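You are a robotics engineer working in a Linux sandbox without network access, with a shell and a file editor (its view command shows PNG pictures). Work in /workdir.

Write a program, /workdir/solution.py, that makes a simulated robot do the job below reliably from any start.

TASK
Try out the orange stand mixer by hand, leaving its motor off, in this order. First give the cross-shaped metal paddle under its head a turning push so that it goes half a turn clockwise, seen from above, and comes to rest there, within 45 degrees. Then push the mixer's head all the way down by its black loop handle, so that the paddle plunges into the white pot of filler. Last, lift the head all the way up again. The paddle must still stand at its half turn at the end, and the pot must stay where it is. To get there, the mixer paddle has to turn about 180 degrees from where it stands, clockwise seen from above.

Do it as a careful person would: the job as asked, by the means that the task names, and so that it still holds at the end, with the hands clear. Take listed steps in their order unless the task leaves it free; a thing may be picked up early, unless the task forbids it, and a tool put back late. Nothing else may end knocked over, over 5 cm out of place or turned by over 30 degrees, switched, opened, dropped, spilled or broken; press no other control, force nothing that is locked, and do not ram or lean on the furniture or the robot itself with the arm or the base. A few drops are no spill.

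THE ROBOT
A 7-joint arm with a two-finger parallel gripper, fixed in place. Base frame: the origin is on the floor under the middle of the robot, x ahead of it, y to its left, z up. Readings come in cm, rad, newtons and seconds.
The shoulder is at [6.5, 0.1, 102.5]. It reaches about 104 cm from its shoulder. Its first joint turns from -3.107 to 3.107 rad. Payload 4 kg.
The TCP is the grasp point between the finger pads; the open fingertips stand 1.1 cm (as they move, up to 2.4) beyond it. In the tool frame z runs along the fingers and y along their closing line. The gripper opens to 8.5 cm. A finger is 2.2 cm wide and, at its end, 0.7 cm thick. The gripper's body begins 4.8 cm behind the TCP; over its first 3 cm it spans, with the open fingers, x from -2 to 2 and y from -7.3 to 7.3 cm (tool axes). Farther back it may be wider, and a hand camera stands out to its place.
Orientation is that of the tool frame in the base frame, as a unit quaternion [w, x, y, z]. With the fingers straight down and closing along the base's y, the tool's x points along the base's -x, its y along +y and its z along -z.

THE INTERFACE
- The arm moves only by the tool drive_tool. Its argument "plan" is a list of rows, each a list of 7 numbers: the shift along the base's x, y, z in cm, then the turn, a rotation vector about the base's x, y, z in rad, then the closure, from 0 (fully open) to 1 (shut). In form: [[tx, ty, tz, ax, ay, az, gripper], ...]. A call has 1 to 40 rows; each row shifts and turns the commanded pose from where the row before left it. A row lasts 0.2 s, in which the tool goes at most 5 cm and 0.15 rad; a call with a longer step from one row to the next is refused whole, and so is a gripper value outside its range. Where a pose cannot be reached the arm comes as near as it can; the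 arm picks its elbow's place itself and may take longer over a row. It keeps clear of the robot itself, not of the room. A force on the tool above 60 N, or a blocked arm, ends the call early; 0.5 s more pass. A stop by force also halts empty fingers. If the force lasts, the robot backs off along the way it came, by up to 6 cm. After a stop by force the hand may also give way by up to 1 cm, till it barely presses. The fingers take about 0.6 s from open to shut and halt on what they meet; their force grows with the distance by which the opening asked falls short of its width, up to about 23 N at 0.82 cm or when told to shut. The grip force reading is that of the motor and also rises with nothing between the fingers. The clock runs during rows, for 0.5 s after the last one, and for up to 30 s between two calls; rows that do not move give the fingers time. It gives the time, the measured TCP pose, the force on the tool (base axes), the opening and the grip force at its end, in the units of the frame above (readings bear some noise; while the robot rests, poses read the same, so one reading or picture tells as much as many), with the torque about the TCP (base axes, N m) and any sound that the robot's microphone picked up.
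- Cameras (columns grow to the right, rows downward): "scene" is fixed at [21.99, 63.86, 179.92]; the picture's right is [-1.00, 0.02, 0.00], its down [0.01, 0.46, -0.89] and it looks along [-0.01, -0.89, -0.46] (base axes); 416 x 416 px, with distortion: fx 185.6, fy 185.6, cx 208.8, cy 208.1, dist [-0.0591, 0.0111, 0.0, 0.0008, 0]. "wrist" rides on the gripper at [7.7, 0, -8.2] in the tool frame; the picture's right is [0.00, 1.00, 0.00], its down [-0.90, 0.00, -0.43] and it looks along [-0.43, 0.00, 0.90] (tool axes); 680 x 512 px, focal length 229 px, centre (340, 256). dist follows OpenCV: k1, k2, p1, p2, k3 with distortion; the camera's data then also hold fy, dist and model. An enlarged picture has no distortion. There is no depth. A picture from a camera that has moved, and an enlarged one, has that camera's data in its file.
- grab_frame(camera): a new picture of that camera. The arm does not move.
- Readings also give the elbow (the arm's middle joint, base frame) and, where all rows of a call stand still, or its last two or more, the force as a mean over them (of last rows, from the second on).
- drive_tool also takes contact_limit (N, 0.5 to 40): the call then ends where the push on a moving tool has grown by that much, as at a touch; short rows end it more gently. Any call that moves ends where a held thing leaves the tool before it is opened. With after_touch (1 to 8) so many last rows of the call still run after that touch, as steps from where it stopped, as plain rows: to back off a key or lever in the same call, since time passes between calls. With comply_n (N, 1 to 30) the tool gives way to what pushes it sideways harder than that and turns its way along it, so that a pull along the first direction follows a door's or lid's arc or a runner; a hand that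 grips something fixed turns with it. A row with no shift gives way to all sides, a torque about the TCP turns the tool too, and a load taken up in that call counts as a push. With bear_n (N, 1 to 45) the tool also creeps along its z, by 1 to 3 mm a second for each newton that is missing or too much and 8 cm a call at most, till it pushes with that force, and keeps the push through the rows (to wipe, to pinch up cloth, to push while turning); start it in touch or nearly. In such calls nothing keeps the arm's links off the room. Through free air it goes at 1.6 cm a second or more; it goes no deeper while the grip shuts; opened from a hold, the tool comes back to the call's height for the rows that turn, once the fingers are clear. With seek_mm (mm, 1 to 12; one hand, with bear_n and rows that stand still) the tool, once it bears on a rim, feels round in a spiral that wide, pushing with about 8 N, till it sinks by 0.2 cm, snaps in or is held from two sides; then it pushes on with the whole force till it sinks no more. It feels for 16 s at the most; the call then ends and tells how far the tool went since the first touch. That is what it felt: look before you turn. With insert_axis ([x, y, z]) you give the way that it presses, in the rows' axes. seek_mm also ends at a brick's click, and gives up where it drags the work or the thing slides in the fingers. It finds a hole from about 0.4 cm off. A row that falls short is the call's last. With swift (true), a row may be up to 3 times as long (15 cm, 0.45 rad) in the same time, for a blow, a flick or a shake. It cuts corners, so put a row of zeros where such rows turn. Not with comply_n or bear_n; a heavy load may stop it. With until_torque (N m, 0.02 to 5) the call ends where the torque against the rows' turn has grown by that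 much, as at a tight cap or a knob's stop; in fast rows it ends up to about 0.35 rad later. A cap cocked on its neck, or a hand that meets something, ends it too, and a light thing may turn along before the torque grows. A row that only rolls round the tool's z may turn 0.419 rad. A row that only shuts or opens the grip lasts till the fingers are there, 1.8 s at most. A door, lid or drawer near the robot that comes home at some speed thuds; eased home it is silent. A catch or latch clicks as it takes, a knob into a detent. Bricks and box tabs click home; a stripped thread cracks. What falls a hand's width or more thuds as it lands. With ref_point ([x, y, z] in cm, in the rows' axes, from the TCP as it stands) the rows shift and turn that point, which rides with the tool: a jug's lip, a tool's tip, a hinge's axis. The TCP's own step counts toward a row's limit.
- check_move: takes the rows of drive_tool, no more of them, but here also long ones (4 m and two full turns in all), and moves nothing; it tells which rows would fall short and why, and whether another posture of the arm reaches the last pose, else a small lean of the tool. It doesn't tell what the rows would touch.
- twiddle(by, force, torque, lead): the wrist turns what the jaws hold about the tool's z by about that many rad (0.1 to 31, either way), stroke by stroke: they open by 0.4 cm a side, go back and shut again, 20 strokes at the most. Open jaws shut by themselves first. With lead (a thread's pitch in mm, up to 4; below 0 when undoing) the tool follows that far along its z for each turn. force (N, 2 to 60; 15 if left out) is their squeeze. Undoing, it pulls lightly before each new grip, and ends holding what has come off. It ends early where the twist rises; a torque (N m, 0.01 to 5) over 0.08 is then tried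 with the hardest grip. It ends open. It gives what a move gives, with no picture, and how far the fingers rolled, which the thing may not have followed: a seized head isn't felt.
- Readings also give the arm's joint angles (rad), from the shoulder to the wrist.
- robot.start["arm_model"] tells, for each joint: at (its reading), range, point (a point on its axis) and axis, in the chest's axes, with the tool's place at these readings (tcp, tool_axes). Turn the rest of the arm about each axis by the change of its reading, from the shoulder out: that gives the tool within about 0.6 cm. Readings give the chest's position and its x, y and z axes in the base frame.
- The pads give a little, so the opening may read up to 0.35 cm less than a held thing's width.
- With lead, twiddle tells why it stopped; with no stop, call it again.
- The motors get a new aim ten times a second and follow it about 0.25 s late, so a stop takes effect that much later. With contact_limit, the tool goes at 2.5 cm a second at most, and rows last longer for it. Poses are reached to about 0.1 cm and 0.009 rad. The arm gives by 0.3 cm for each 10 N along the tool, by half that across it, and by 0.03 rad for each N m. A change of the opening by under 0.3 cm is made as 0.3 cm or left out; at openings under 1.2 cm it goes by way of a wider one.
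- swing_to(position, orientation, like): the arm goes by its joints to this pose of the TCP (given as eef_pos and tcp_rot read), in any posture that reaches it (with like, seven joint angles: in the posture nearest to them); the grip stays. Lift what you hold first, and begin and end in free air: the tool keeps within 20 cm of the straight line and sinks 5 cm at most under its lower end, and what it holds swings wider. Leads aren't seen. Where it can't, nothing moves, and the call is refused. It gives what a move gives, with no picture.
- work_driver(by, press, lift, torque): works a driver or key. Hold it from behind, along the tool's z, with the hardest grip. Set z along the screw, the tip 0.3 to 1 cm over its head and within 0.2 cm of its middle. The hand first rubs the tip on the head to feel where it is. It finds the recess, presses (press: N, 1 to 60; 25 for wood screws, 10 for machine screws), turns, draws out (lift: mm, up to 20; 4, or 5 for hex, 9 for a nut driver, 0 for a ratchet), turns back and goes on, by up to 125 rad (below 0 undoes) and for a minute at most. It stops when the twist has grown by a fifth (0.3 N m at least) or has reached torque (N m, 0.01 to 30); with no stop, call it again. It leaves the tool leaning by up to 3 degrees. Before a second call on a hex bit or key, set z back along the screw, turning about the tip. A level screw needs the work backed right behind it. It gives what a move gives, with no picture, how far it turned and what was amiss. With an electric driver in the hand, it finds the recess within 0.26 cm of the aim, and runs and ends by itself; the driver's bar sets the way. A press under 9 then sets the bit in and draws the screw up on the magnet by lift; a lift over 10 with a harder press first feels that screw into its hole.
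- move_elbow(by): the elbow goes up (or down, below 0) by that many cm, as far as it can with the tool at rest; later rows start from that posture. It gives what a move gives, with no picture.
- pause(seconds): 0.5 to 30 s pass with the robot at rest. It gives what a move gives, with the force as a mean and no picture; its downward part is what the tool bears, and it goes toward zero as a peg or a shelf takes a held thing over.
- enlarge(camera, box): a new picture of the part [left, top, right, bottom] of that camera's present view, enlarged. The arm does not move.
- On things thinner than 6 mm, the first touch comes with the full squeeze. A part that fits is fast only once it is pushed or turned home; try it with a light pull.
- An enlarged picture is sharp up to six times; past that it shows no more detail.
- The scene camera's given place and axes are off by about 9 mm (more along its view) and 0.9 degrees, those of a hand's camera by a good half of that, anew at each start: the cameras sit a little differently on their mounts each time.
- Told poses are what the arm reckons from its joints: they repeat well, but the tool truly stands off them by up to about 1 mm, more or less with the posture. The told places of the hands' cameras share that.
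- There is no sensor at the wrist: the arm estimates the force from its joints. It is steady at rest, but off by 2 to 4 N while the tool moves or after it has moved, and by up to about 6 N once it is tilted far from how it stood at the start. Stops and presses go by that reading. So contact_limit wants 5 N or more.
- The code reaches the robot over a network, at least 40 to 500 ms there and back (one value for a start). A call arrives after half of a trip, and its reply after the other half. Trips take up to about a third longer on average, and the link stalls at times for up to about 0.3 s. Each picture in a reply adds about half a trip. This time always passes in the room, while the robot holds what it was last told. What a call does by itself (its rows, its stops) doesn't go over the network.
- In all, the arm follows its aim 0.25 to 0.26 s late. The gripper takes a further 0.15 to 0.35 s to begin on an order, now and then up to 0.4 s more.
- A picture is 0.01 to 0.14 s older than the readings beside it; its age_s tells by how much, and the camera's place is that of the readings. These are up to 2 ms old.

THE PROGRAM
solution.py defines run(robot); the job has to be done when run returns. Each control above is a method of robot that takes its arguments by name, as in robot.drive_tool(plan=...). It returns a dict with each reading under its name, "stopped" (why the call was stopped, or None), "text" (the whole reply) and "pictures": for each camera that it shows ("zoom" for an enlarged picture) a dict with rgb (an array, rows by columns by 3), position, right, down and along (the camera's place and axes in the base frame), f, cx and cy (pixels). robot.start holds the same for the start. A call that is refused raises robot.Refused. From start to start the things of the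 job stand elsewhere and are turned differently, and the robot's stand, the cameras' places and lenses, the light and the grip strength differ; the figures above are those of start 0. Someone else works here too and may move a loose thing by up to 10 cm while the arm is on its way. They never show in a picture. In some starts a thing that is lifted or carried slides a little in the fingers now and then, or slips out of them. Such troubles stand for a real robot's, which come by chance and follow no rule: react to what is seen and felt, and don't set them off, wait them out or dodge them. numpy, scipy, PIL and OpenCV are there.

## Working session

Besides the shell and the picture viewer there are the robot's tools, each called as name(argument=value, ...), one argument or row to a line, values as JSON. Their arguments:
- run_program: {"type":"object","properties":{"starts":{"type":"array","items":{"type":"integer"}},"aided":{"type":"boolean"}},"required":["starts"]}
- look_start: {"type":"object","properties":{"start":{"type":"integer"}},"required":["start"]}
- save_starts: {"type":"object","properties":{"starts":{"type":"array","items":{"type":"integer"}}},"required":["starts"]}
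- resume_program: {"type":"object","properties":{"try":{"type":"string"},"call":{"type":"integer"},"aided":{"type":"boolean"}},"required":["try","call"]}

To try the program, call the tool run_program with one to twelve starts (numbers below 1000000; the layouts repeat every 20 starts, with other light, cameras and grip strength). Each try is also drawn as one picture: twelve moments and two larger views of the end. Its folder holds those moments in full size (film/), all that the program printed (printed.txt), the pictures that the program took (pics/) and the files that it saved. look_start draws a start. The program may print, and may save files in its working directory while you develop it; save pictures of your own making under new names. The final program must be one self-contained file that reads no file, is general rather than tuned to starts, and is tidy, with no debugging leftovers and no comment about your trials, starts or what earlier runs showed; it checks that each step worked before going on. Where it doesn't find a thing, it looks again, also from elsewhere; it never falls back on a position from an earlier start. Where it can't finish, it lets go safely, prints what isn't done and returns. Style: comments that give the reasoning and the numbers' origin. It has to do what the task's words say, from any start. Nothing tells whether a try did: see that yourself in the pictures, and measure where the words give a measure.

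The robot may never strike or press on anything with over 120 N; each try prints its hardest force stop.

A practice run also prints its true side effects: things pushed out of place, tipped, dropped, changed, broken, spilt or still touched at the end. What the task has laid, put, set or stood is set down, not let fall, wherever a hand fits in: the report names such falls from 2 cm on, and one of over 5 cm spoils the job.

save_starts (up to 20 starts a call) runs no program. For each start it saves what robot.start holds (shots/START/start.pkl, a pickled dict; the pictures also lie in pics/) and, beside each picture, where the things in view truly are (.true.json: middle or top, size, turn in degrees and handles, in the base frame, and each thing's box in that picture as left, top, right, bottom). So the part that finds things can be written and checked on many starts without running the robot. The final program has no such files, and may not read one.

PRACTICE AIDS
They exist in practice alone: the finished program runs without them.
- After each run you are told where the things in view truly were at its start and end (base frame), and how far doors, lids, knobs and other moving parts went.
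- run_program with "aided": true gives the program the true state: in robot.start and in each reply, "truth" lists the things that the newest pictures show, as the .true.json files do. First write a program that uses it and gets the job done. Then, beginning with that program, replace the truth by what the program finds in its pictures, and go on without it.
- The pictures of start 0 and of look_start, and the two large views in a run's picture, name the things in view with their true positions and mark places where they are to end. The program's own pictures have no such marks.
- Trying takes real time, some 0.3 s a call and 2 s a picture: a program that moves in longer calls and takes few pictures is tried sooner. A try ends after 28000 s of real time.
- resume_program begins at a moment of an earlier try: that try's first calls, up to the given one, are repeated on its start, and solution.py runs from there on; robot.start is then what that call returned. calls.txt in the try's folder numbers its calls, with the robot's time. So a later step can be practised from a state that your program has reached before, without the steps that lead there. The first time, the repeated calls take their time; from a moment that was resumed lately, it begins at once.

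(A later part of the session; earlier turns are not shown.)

run_program(
  starts=[412,533,654,775,896,1017,1138,1259,51368,71481,311503,901625],
)

```text
start 412: the program ran to its end; ended at 100 s after 42 calls; force stops 0; side effects: none; picture: runs/014_start412/film.png
truly, at the start (base frame, cm): mixer paddle middle [71.0, -35.0, 111.1], turned to 0.0 degrees (shut 0.0, open 360.0); mixer head middle [74.5, -35.0, 129.4], slid to 0.0 (shut 0.0, open 15.0); blue sleeved connector middle [55.0, 3.5, 88.9], turned -90.0 degrees; filled pine block middle [55.0, -9.0, 89.0], turned -90.0 degrees; red sleeved connector middle [55.0, 16.0, 88.9], turned -90.0 degrees; hot air switch middle [65.8, -5.5, 92.0], turned to 0.0 degrees (shut 0.0, open 90.0)
truly, at the end (base frame, cm): mixer paddle middle [71.0, -35.0, 111.1], turned to 178.2 degrees (shut 0.0, open 360.0); mixer head middle [74.5, -35.0, 129.4], slid to 0.0 (shut 0.0, open 15.0); dust mask middle [50.0, -42.1, 91.2], turned -90.0 degrees; mixing pot middle [71.0, -35.0, 95.5], turned 0.0 degrees; filled pine block middle [55.0, -9.0, 89.0], turned -90.0 degrees; hot air switch middle [65.8, -5.5, 92.0], turned to 0.0 degrees (shut 0.0, open 90.0); blue sleeved connector middle [55.0, 3.5, 88.9], turned -90.0 degrees
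truly, parts that move: mixer paddle turns from 0 (shut) to 360 (open) degrees: 0 at the start, 0 to 178.2 on the way, 178.2 at the end; mixer head slides from 0 (shut) to 150 (open) mm: 0 at the start, 0 to 150 on the way, 0 at the end; hot air switch turns from 0 (shut) to 90 (open) degrees: 0 at the start, 0 to 0 on the way, 0 at the end; mixer switch turns from 0 (shut) to 90 (open) degrees: 0 at the start, 0 to 0 on the way, 0 at the end; shaker cover turns from 0 (shut) to 95 (open) degrees: -0 at the start, -0 to -0 on the way, -0 at the end; fourth finishing bench drawer slides from 0 (shut) to 400 (open) mm: 0 at the start, 0 to 0 on the way, 0 at the end; shaker cradle slides from -15 (shut) to 15 (open) mm: 0 at the start, 0 to 0 on the way, 0 at the end
Done: the paddle stands 179 degrees clockwise, and the head went down and is up again.

start 533: the program ran to its end; ended at 96 s after 42 calls; force stops 0; side effects: none; picture: runs/014_start533/film.png
truly, at the start (base frame, cm): mixer paddle middle [76.0, -40.0, 111.1], turned to 0.0 degrees (shut 0.0, open 360.0); mixer head middle [79.5, -40.0, 129.4], slid to 0.0 (shut 0.0, open 15.0); blue sleeved connector middle [60.0, -1.5, 88.9], turned -90.0 degrees; red sleeved connector middle [60.0, 11.0, 88.9], turned -90.0 degrees; filled pine block middle [60.0, -14.0, 89.0], turned -90.0 degrees; hot air switch middle [70.8, -10.5, 92.0], turned to 0.0 degrees (shut 0.0, open 90.0)
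truly, at the end (base frame, cm): mixer paddle middle [76.0, -40.0, 111.1], turned to 178.7 degrees (shut 0.0, open 360.0); mixer head middle [79.5, -40.0, 129.4], slid to 0.0 (shut 0.0, open 15.0); dust mask middle [55.0, -38.5, 91.2], turned -90.0 degrees; mixing pot middle [76.0, -40.0, 95.5], turned 0.0 degrees; mixer switch middle [68.3, -56.3, 93.2], turned to 0.0 degrees (shut 0.0, open 90.0); filled pine block middle [60.0, -14.0, 89.0], turned -90.0 degrees; hot air switch middle [70.8, -10.5, 92.0], turned to 0.0 degrees (shut 0.0, open 90.0); blue sleeved connector middle [60.0, -1.5, 88.9], turned -90.0 degrees
truly, parts that move: mixer paddle turns from 0 (shut) to 360 (open) degrees: 0 at the start, 0 to 178.7 on the way, 178.7 at the end; mixer head slides from 0 (shut) to 150 (open) mm: 0 at the start, 0 to 150 on the way, 0 at the end; hot air switch turns from 0 (shut) to 90 (open) degrees: 0 at the start, 0 to 0 on the way, 0 at the end; mixer switch turns from 0 (shut) to 90 (open) degrees: 0 at the start, 0 to 0 on the way, 0 at the end; shaker cover turns from 0 (shut) to 95 (open) degrees: -0 at the start, -0 to -0 on the way, -0 at the end; fourth finishing bench drawer slides from 0 (shut) to 400 (open) mm: 0 at the start, 0 to 0 on the way, 0 at the end; shaker cradle slides from -15 (shut) to 15 (open) mm: 0 at the start, 0 to 0 on the way, 0 at the end
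Done: the paddle stands 178 degrees clockwise, and the head went down and is up again.

start 654: the program ran to its end; ended at 111 s after 42 calls; force stops 0; side effects: none; picture: runs/014_start654/film.png
truly, at the start (base frame, cm): mixer paddle middle [71.0, -35.0, 111.1], turned to 0.0 degrees (shut 0.0, open 360.0); mixer head middle [74.5, -35.0, 129.4], slid to 0.0 (shut 0.0, open 15.0); blue sleeved connector middle [55.0, 3.5, 88.9], turned -90.0 degrees; filled pine block middle [55.0, -9.0, 89.0], turned -90.0 degrees; red sleeved connector middle [55.0, 16.0, 88.9], turned -90.0 degrees; hot air switch middle [65.8, -5.5, 92.0], turned to 0.0 degrees (shut 0.0, open 90.0)
truly, at the end (base frame, cm): mixer paddle middle [71.0, -35.0, 111.1], turned to 176.6 degrees (shut 0.0, open 360.0); mixer head middle [74.5, -35.0, 129.4], slid to 0.0 (shut 0.0, open 15.0); dust mask middle [50.0, -42.7, 91.2], turned -90.0 degrees; mixing pot middle [71.0, -35.0, 95.5], turned 0.0 degrees; mixer switch middle [63.3, -51.3, 93.2], turned to 0.0 degrees (shut 0.0, open 90.0); filled pine block middle [55.0, -9.0, 89.0], turned -90.0 degrees; hot air switch middle [65.8, -5.5, 92.0], turned to 0.0 degrees (shut 0.0, open 90.0); blue sleeved connector middle [55.0, 3.5, 88.9], turned -90.0 degrees
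truly, parts that move: mixer paddle turns from 0 (shut) to 360 (open) degrees: 0 at the start, 0 to 176.6 on the way, 176.6 at the end; mixer head slides from 0 (shut) to 150 (open) mm: 0 at the start, 0 to 150 on the way, 0 at the end; hot air switch turns from 0 (shut) to 90 (open) degrees: 0 at the start, 0 to 0 on the way, 0 at the end; mixer switch turns from 0 (shut) to 90 (open) degrees: 0 at the start, 0 to 0 on the way, 0 at the end; shaker cover turns from 0 (shut) to 95 (open) degrees: -0 at the start, -0 to -0 on the way, -0 at the end; fourth finishing bench drawer slides from 0 (shut) to 400 (open) mm: 0 at the start, 0 to 0 on the way, 0 at the end; shaker cradle slides from -15 (shut) to 15 (open) mm: 0 at the start, 0 to 0 on the way, 0 at the end
Done: the paddle stands 177 degrees clockwise, and the head went down and is up again.

start 775: the program ran to its end; ended at 106 s after 42 calls; force stops 0; side effects: none; picture: runs/014_start775/film.png
truly, at the start (base frame, cm): mixer paddle middle [76.0, -35.0, 111.1], turned to 0.0 degrees (shut 0.0, open 360.0); mixer head middle [79.5, -35.0, 129.4], slid to 0.0 (shut 0.0, open 15.0); blue sleeved connector middle [60.0, 3.5, 88.9], turned -90.0 degrees; filled pine block middle [60.0, -9.0, 89.0], turned -90.0 degrees; red sleeved connector middle [60.0, 16.0, 88.9], turned -90.0 degrees; hot air switch middle [70.8, -5.5, 92.0], turned to 0.0 degrees (shut 0.0, open 90.0)
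truly, at the end (base frame, cm): mixer paddle middle [76.0, -35.0, 111.1], turned to 179.9 degrees (shut 0.0, open 360.0); mixer head middle [79.5, -35.0, 129.4], slid to 0.0 (shut 0.0, open 15.0); dust mask middle [55.0, -38.2, 91.2], turned -90.0 degrees; mixing pot middle [76.0, -35.0, 95.5], turned 0.0 degrees; mixer switch middle [68.3, -51.3, 93.2], turned to 0.0 degrees (shut 0.0, open 90.0); filled pine block middle [60.0, -9.0, 89.0], turned -90.0 degrees; hot air switch middle [70.8, -5.5, 92.0], turned to 0.0 degrees (shut 0.0, open 90.0); blue sleeved connector middle [60.0, 3.5, 88.9], turned -90.0 degrees
truly, parts that move: mixer paddle turns from 0 (shut) to 360 (open) degrees: 0 at the start, 0 to 179.9 on the way, 179.9 at the end; mixer head slides from 0 (shut) to 150 (open) mm: 0 at the start, 0 to 150 on the way, 0 at the end; hot air switch turns from 0 (shut) to 90 (open) degrees: 0 at the start, 0 to 0 on the way, 0 at the end; mixer switch turns from 0 (shut) to 90 (open) degrees: 0 at the start, 0 to 0 on the way, 0 at the end; shaker cover turns from 0 (shut) to 95 (open) degrees: -0 at the start, -0 to -0 on the way, -0 at the end; fourth finishing bench drawer slides from 0 (shut) to 400 (open) mm: 0 at the start, 0 to 0 on the way, 0 at the end; shaker cradle slides from -15 (shut) to 15 (open) mm: 0 at the start, 0 to 0 on the way, 0 at the end
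Done: the paddle stands 181 degrees clockwise, and the head went down and is up again.

start 896: the program ran to its end; ended at 97 s after 42 calls; force stops 0; side effects: none; picture: runs/014_start896/film.png
truly, at the start (base frame, cm): mixer paddle middle [71.0, -35.0, 111.1], turned to 0.0 degrees (shut 0.0, open 360.0); mixer head middle [74.5, -35.0, 129.4], slid to 0.0 (shut 0.0, open 15.0); blue sleeved connector middle [55.0, 3.5, 88.9], turned -90.0 degrees; filled pine block middle [55.0, -9.0, 89.0], turned -90.0 degrees; red sleeved connector middle [55.0, 16.0, 88.9], turned -90.0 degrees; dust mask middle [50.0, -24.5, 91.2], turned -90.0 degrees; hot air switch middle [65.8, -5.5, 92.0], turned to 0.0 degrees (shut 0.0, open 90.0)
truly, at the end (base frame, cm): mixer paddle middle [71.0, -35.0, 111.1], turned to 178.6 degrees (shut 0.0, open 360.0); mixer head middle [74.5, -35.0, 129.4], slid to 0.0 (shut 0.0, open 15.0); dust mask middle [50.0, -24.5, 91.2], turned -90.0 degrees; mixing pot middle [71.0, -35.0, 95.5], turned 0.0 degrees; mixer switch middle [63.3, -51.3, 93.2], turned to 0.0 degrees (shut 0.0, open 90.0); filled pine block middle [55.0, -9.0, 89.0], turned -90.0 degrees; hot air switch middle [65.8, -5.5, 92.0], turned to 0.0 degrees (shut 0.0, open 90.0); blue sleeved connector middle [55.0, 3.5, 88.9], turned -90.0 degrees
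truly, parts that move: mixer paddle turns from 0 (shut) to 360 (open) degrees: 0 at the start, 0 to 178.6 on the way, 178.6 at the end; mixer head slides from 0 (shut) to 150 (open) mm: 0 at the start, 0 to 150 on the way, 0 at the end; hot air switch turns from 0 (shut) to 90 (open) degrees: 0 at the start, 0 to 0 on the way, 0 at the end; mixer switch turns from 0 (shut) to 90 (open) degrees: 0 at the start, 0 to 0 on the way, 0 at the end; shaker cover turns from 0 (shut) to 95 (open) degrees: -0 at the start, -0 to -0 on the way, -0 at the end; shaker cradle slides from -15 (shut) to 15 (open) mm: 0 at the start, 0 to 0 on the way, 0 at the end
Done: the paddle stands 179 degrees clockwise, and the head went down and is up again.

start 1017: the program ran to its end; ended at 97 s after 42 calls; force stops 0; side effects: none; picture: runs/014_start1017/film.png
truly, at the start (base frame, cm): mixer paddle middle [66.0, -35.0, 111.1], turned to 0.0 degrees (shut 0.0, open 360.0); mixer head middle [69.5, -35.0, 129.4], slid to 0.0 (shut 0.0, open 15.0); blue sleeved connector middle [50.0, 3.5, 88.9], turned -90.0 degrees; filled pine block middle [50.0, -9.0, 89.0], turned -90.0 degrees; hot air switch middle [60.8, -5.5, 92.0], turned to 0.0 degrees (shut 0.0, open 90.0); red sleeved connector middle [50.0, 16.0, 88.9], turned -90.0 degrees; dust mask middle [45.0, -36.4, 91.2], turned -90.0 degrees
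truly, at the end (base frame, cm): mixer paddle middle [66.0, -35.0, 111.1], turned to 181.3 degrees (shut 0.0, open 360.0); mixer head middle [69.5, -35.0, 129.4], slid to 0.0 (shut 0.0, open 15.0); dust mask middle [45.0, -36.4, 91.2], turned -90.0 degrees; mixing pot middle [66.0, -35.0, 95.5], turned 0.0 degrees; mixer switch middle [58.3, -51.3, 93.2], turned to 0.0 degrees (shut 0.0, open 90.0); filled pine block middle [50.0, -9.0, 89.0], turned -90.0 degrees; hot air switch middle [60.8, -5.5, 92.0], turned to 0.0 degrees (shut 0.0, open 90.0); blue sleeved connector middle [50.0, 3.5, 88.9], turned -90.0 degrees
truly, parts that move: mixer paddle turns from 0 (shut) to 360 (open) degrees: 0 at the start, 0 to 181.3 on the way, 181.3 at the end; mixer head slides from 0 (shut) to 150 (open) mm: 0 at the start, 0 to 150 on the way, 0 at the end; hot air switch turns from 0 (shut) to 90 (open) degrees: 0 at the start, 0 to 0 on the way, 0 at the end; mixer switch turns from 0 (shut) to 90 (open) degrees: 0 at the start, 0 to 0 on the way, 0 at the end; shaker cover turns from 0 (shut) to 95 (open) degrees: -0 at the start, -0 to -0 on the way, -0 at the end; shaker cradle slides from -15 (shut) to 15 (open) mm: 0 at the start, 0 to 0 on the way, 0 at the end
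Done: the paddle stands 181 degrees clockwise, and the head went down and is up again.

start 1138: the program ran to its end; ended at 96 s after 42 calls; force stops 0; side effects: none; picture: runs/014_start1138/film.png
truly, at the start (base frame, cm): mixer paddle middle [76.0, -35.0, 111.1], turned to 0.0 degrees (shut 0.0, open 360.0); mixer head middle [79.5, -35.0, 129.4], slid to 0.0 (shut 0.0, open 15.0); blue sleeved connector middle [60.0, 3.5, 88.9], turned -90.0 degrees; filled pine block middle [60.0, -9.0, 89.0], turned -90.0 degrees; red sleeved connector middle [60.0, 16.0, 88.9], turned -90.0 degrees; dust mask middle [55.0, -23.9, 91.2], turned -90.0 degrees; hot air switch middle [70.8, -5.5, 92.0], turned to 0.0 degrees (shut 0.0, open 90.0)
truly, at the end (base frame, cm): mixer paddle middle [76.0, -35.0, 111.1], turned to 181.2 degrees (shut 0.0, open 360.0); mixer head middle [79.5, -35.0, 129.4], slid to 0.0 (shut 0.0, open 15.0); dust mask middle [55.0, -23.9, 91.2], turned -90.0 degrees; mixing pot middle [76.0, -35.0, 95.5], turned 0.0 degrees; mixer switch middle [68.3, -51.3, 93.2], turned to 0.0 degrees (shut 0.0, open 90.0); filled pine block middle [60.0, -9.0, 89.0], turned -90.0 degrees; hot air switch middle [70.8, -5.5, 92.0], turned to 0.0 degrees (shut 0.0, open 90.0); blue sleeved connector middle [60.0, 3.5, 88.9], turned -90.0 degrees
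truly, parts that move: mixer paddle turns from 0 (shut) to 360 (open) degrees: 0 at the start, 0 to 181.2 on the way, 181.2 at the end; mixer head slides from 0 (shut) to 150 (open) mm: 0 at the start, 0 to 150 on the way, 0 at the end; hot air switch turns from 0 (shut) to 90 (open) degrees: 0 at the start, 0 to 0 on the way, 0 at the end; mixer switch turns from 0 (shut) to 90 (open) degrees: 0 at the start, 0 to 0 on the way, 0 at the end; shaker cover turns from 0 (shut) to 95 (open) degrees: -0 at the start, -0 to -0 on the way, -0 at the end; fourth finishing bench drawer slides from 0 (shut) to 400 (open) mm: 0 at the start, 0 to 0 on the way, 0 at the end; shaker cradle slides from -15 (shut) to 15 (open) mm: 0 at the start, 0 to 0 on the way, 0 at the end
Done: the paddle stands 182 degrees clockwise, and the head went down and is up again.

start 1259: the program ran to its end; ended at 117 s after 42 calls; force stops 0; side effects: none; picture: runs/014_start1259/film.png
truly, at the start (base frame, cm): mixer paddle middle [66.0, -35.0, 111.1], turned to 0.0 degrees (shut 0.0, open 360.0); mixer head middle [69.5, -35.0, 129.4], slid to 0.0 (shut 0.0, open 15.0); blue sleeved connector middle [50.0, 3.5, 88.9], turned -90.0 degrees; filled pine block middle [50.0, -9.0, 89.0], turned -90.0 degrees; hot air switch middle [60.8, -5.5, 92.0], turned to 0.0 degrees (shut 0.0, open 90.0); red sleeved connector middle [50.0, 16.0, 88.9], turned -90.0 degrees; dust mask middle [45.0, -35.1, 91.2], turned -90.0 degrees
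truly, at the end (base frame, cm): mixer paddle middle [66.0, -35.0, 111.1], turned to 178.8 degrees (shut 0.0, open 360.0); mixer head middle [69.5, -35.0, 129.4], slid to 0.0 (shut 0.0, open 15.0); dust mask middle [45.0, -35.1, 91.2], turned -90.0 degrees; mixing pot middle [66.0, -35.0, 95.5], turned 0.0 degrees; mixer switch middle [58.3, -51.3, 93.2], turned to 0.0 degrees (shut 0.0, open 90.0); filled pine block middle [50.0, -9.0, 89.0], turned -90.0 degrees; hot air switch middle [60.8, -5.5, 92.0], turned to 0.0 degrees (shut 0.0, open 90.0); blue sleeved connector middle [50.0, 3.5, 88.9], turned -90.0 degrees
truly, parts that move: mixer paddle turns from 0 (shut) to 360 (open) degrees: 0 at the start, 0 to 178.8 on the way, 178.8 at the end; mixer head slides from 0 (shut) to 150 (open) mm: 0 at the start, 0 to 150 on the way, 0 at the end; hot air switch turns from 0 (shut) to 90 (open) degrees: 0 at the start, 0 to 0 on the way, 0 at the end; mixer switch turns from 0 (shut) to 90 (open) degrees: 0 at the start, 0 to 0 on the way, 0 at the end; shaker cover turns from 0 (shut) to 95 (open) degrees: -0 at the start, -0 to -0 on the way, -0 at the end; fourth finishing bench drawer slides from 0 (shut) to 400 (open) mm: 0 at the start, 0 to 0 on the way, 0 at the end; shaker cradle slides from -15 (shut) to 15 (open) mm: 0 at the start, 0 to 0 on the way, 0 at the end
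Done: the paddle stands 179 degrees clockwise, and the head went down and is up again.

start 51368: the program ran to its end; ended at 94 s after 42 calls; force stops 0; side effects: none; picture: runs/014_start51368/film.png
truly, at the start (base frame, cm): mixer paddle middle [66.0, -40.0, 111.1], turned to 0.0 degrees (shut 0.0, open 360.0); mixer head middle [69.5, -40.0, 129.4], slid to 0.0 (shut 0.0, open 15.0); blue sleeved connector middle [50.0, -1.5, 88.9], turned -90.0 degrees; filled pine block middle [50.0, -14.0, 89.0], turned -90.0 degrees; red sleeved connector middle [50.0, 11.0, 88.9], turned -90.0 degrees; hot air switch middle [60.8, -10.5, 92.0], turned to 0.0 degrees (shut 0.0, open 90.0)
truly, at the end (base frame, cm): mixer paddle middle [66.0, -40.0, 111.1], turned to 175.4 degrees (shut 0.0, open 360.0); mixer head middle [69.5, -40.0, 129.4], slid to 0.0 (shut 0.0, open 15.0); dust mask middle [45.0, -46.5, 91.2], turned -90.0 degrees; mixing pot middle [66.0, -40.0, 95.5], turned 0.0 degrees; filled pine block middle [50.0, -14.0, 89.0], turned -90.0 degrees; hot air switch middle [60.8, -10.5, 92.0], turned to 0.0 degrees (shut 0.0, open 90.0); blue sleeved connector middle [50.0, -1.5, 88.9], turned -90.0 degrees
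truly, parts that move: mixer paddle turns from 0 (shut) to 360 (open) degrees: 0 at the start, 0 to 175.4 on the way, 175.4 at the end; mixer head slides from 0 (shut) to 150 (open) mm: 0 at the start, 0 to 150 on the way, 0 at the end; hot air switch turns from 0 (shut) to 90 (open) degrees: 0 at the start, 0 to 0 on the way, 0 at the end; mixer switch turns from 0 (shut) to 90 (open) degrees: 0 at the start, 0 to 0 on the way, 0 at the end; shaker cover turns from 0 (shut) to 95 (open) degrees: -0 at the start, -0 to -0 on the way, -0 at the end; shaker cradle slides from -15 (shut) to 15 (open) mm: 0 at the start, 0 to 0 on the way, 0 at the end
Done: the paddle stands 176 degrees clockwise, and the head went down and is up again.

start 71481: the program ran to its end; ended at 101 s after 42 calls; force stops 0; side effects: none; picture: runs/014_start71481/film.png
truly, at the start (base frame, cm): mixer paddle middle [71.0, -30.0, 111.1], turned to 0.0 degrees (shut 0.0, open 360.0); mixer head middle [74.5, -30.0, 129.4], slid to 0.0 (shut 0.0, open 15.0); filled pine block middle [55.0, -4.0, 89.0], turned -90.0 degrees; blue sleeved connector middle [55.0, 8.5, 88.9], turned -90.0 degrees; hot air switch middle [65.8, -0.5, 92.0], turned to 0.0 degrees (shut 0.0, open 90.0); red sleeved connector middle [55.0, 21.0, 88.9], turned -90.0 degrees; dust mask middle [50.0, -29.1, 91.2], turned -90.0 degrees
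truly, at the end (base frame, cm): mixer paddle middle [71.0, -30.0, 111.1], turned to 177.7 degrees (shut 0.0, open 360.0); mixer head middle [74.5, -30.0, 129.4], slid to 0.0 (shut 0.0, open 15.0); dust mask middle [50.0, -29.1, 91.2], turned -90.0 degrees; mixing pot middle [71.0, -30.0, 95.5], turned 0.0 degrees; mixer switch middle [63.3, -46.3, 93.2], turned to 0.0 degrees (shut 0.0, open 90.0); filled pine block middle [55.0, -4.0, 89.0], turned -90.0 degrees; hot air switch middle [65.8, -0.5, 92.0], turned to 0.0 degrees (shut 0.0, open 90.0); blue sleeved connector middle [55.0, 8.5, 88.9], turned -90.0 degrees
truly, parts that move: mixer paddle turns from 0 (shut) to 360 (open) degrees: 0 at the start, 0 to 177.7 on the way, 177.7 at the end; mixer head slides from 0 (shut) to 150 (open) mm: 0 at the start, 0 to 150 on the way, 0 at the end; hot air switch turns from 0 (shut) to 90 (open) degrees: 0 at the start, 0 to 0 on the way, 0 at the end; mixer switch turns from 0 (shut) to 90 (open) degrees: 0 at the start, 0 to 0 on the way, 0 at the end; shaker cover turns from 0 (shut) to 95 (open) degrees: -0 at the start, -0 to -0 on the way, -0 at the end; shaker cradle slides from -15 (shut) to 15 (open) mm: 0 at the start, 0 to 0 on the way, 0 at the end
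Done: the paddle stands 178 degrees clockwise, and the head went down and is up again.

start 311503: the program ran to its end; ended at 100 s after 42 calls; force stops 0; side effects: none; picture: runs/014_start311503/film.png
truly, at the start (base frame, cm): mixer paddle middle [66.0, -35.0, 111.1], turned to 0.0 degrees (shut 0.0, open 360.0); mixer head middle [69.5, -35.0, 129.4], slid to 0.0 (shut 0.0, open 15.0); blue sleeved connector middle [50.0, 3.5, 88.9], turned -90.0 degrees; filled pine block middle [50.0, -9.0, 89.0], turned -90.0 degrees; hot air switch middle [60.8, -5.5, 92.0], turned to 0.0 degrees (shut 0.0, open 90.0); red sleeved connector middle [50.0, 16.0, 88.9], turned -90.0 degrees; dust mask middle [45.0, -38.0, 91.2], turned -90.0 degrees
truly, at the end (base frame, cm): mixer paddle middle [66.0, -35.0, 111.1], turned to 178.3 degrees (shut 0.0, open 360.0); mixer head middle [69.5, -35.0, 129.4], slid to 0.0 (shut 0.0, open 15.0); dust mask middle [45.0, -38.0, 91.2], turned -90.0 degrees; mixing pot middle [66.0, -35.0, 95.5], turned 0.0 degrees; mixer switch middle [58.3, -51.3, 93.2], turned to 0.0 degrees (shut 0.0, open 90.0); filled pine block middle [50.0, -9.0, 89.0], turned -90.0 degrees; hot air switch middle [60.8, -5.5, 92.0], turned to 0.0 degrees (shut 0.0, open 90.0); blue sleeved connector middle [50.0, 3.5, 88.9], turned -90.0 degrees
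truly, parts that move: mixer paddle turns from 0 (shut) to 360 (open) degrees: 0 at the start, 0 to 178.3 on the way, 178.3 at the end; mixer head slides from 0 (shut) to 150 (open) mm: 0 at the start, 0 to 150 on the way, 0 at the end; hot air switch turns from 0 (shut) to 90 (open) degrees: 0 at the start, 0 to 0 on the way, 0 at the end; mixer switch turns from 0 (shut) to 90 (open) degrees: 0 at the start, 0 to 0 on the way, 0 at the end; shaker cover turns from 0 (shut) to 95 (open) degrees: -0 at the start, -0 to -0 on the way, -0 at the end; fourth finishing bench drawer slides from 0 (shut) to 400 (open) mm: 0 at the start, 0 to 0 on the way, 0 at the end; shaker cradle slides from -15 (shut) to 15 (open) mm: 0 at the start, 0 to 0 on the way, 0 at the end
Done: the paddle stands 178 degrees clockwise, and the head went down and is up again.

start 901625: the program ran to its end; ended at 100 s after 42 calls; force stops 0; side effects: none; picture: runs/014_start901625/film.png
truly, at the start (base frame, cm): mixer paddle middle [76.0, -30.0, 111.1], turned to 0.0 degrees (shut 0.0, open 360.0); mixer head middle [79.5, -30.0, 129.4], slid to 0.0 (shut 0.0, open 15.0); blue sleeved connector middle [60.0, 8.5, 88.9], turned -90.0 degrees; filled pine block middle [60.0, -4.0, 89.0], turned -90.0 degrees; red sleeved connector middle [60.0, 21.0, 88.9], turned -90.0 degrees; hot air switch middle [70.8, -0.5, 92.0], turned to 0.0 degrees (shut 0.0, open 90.0)
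truly, at the end (base frame, cm): mixer paddle middle [76.0, -30.0, 111.1], turned to 176.9 degrees (shut 0.0, open 360.0); mixer head middle [79.5, -30.0, 129.4], slid to 0.0 (shut 0.0, open 15.0); dust mask middle [55.0, -42.2, 91.2], turned -90.0 degrees; mixing pot middle [76.0, -30.0, 95.5], turned 0.0 degrees; mixer switch middle [68.3, -46.3, 93.2], turned to 0.0 degrees (shut 0.0, open 90.0); filled pine block middle [60.0, -4.0, 89.0], turned -90.0 degrees; hot air switch middle [70.8, -0.5, 92.0], turned to 0.0 degrees (shut 0.0, open 90.0); blue sleeved connector middle [60.0, 8.5, 88.9], turned -90.0 degrees
truly, parts that move: mixer paddle turns from 0 (shut) to 360 (open) degrees: 0 at the start, 0 to 176.9 on the way, 176.9 at the end; mixer head slides from 0 (shut) to 150 (open) mm: 0 at the start, 0 to 150 on the way, 0 at the end; hot air switch turns from 0 (shut) to 90 (open) degrees: 0 at the start, 0 to 0 on the way, 0 at the end; mixer switch turns from 0 (shut) to 90 (open) degrees: 0 at the start, 0 to 0 on the way, 0 at the end; shaker cover turns from 0 (shut) to 95 (open) degrees: -0 at the start, -0 to -0 on the way, -0 at the end; fourth finishing bench drawer slides from 0 (shut) to 400 (open) mm: 0 at the start, 0 to 0 on the way, 0 at the end; shaker cradle slides from -15 (shut) to 15 (open) mm: 0 at the start, 0 to 0 on the way, 0 at the end
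Done: the paddle stands 177 degrees clockwise, and the head went down and is up again.
```

```bash
cd /workdir && ls -l solution.py && python3 -c "import ast;ast.parse(open('solution.py').read());print('parses')" && wc -l solution.py && grep -nE "open\(|pickle|truth|imwrite|np\.save|np\.load|LOG|STATS|TODO|debug" solution.py; grep -n "^def run" solution.py; ls
```

```text
-rw-r--r-- 1 agent agent 33976 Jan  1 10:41 solution.py
parses
683 solution.py
666:def run(robot):
__pycache__
dev
pics
runs
shots
solution.py
start0
```

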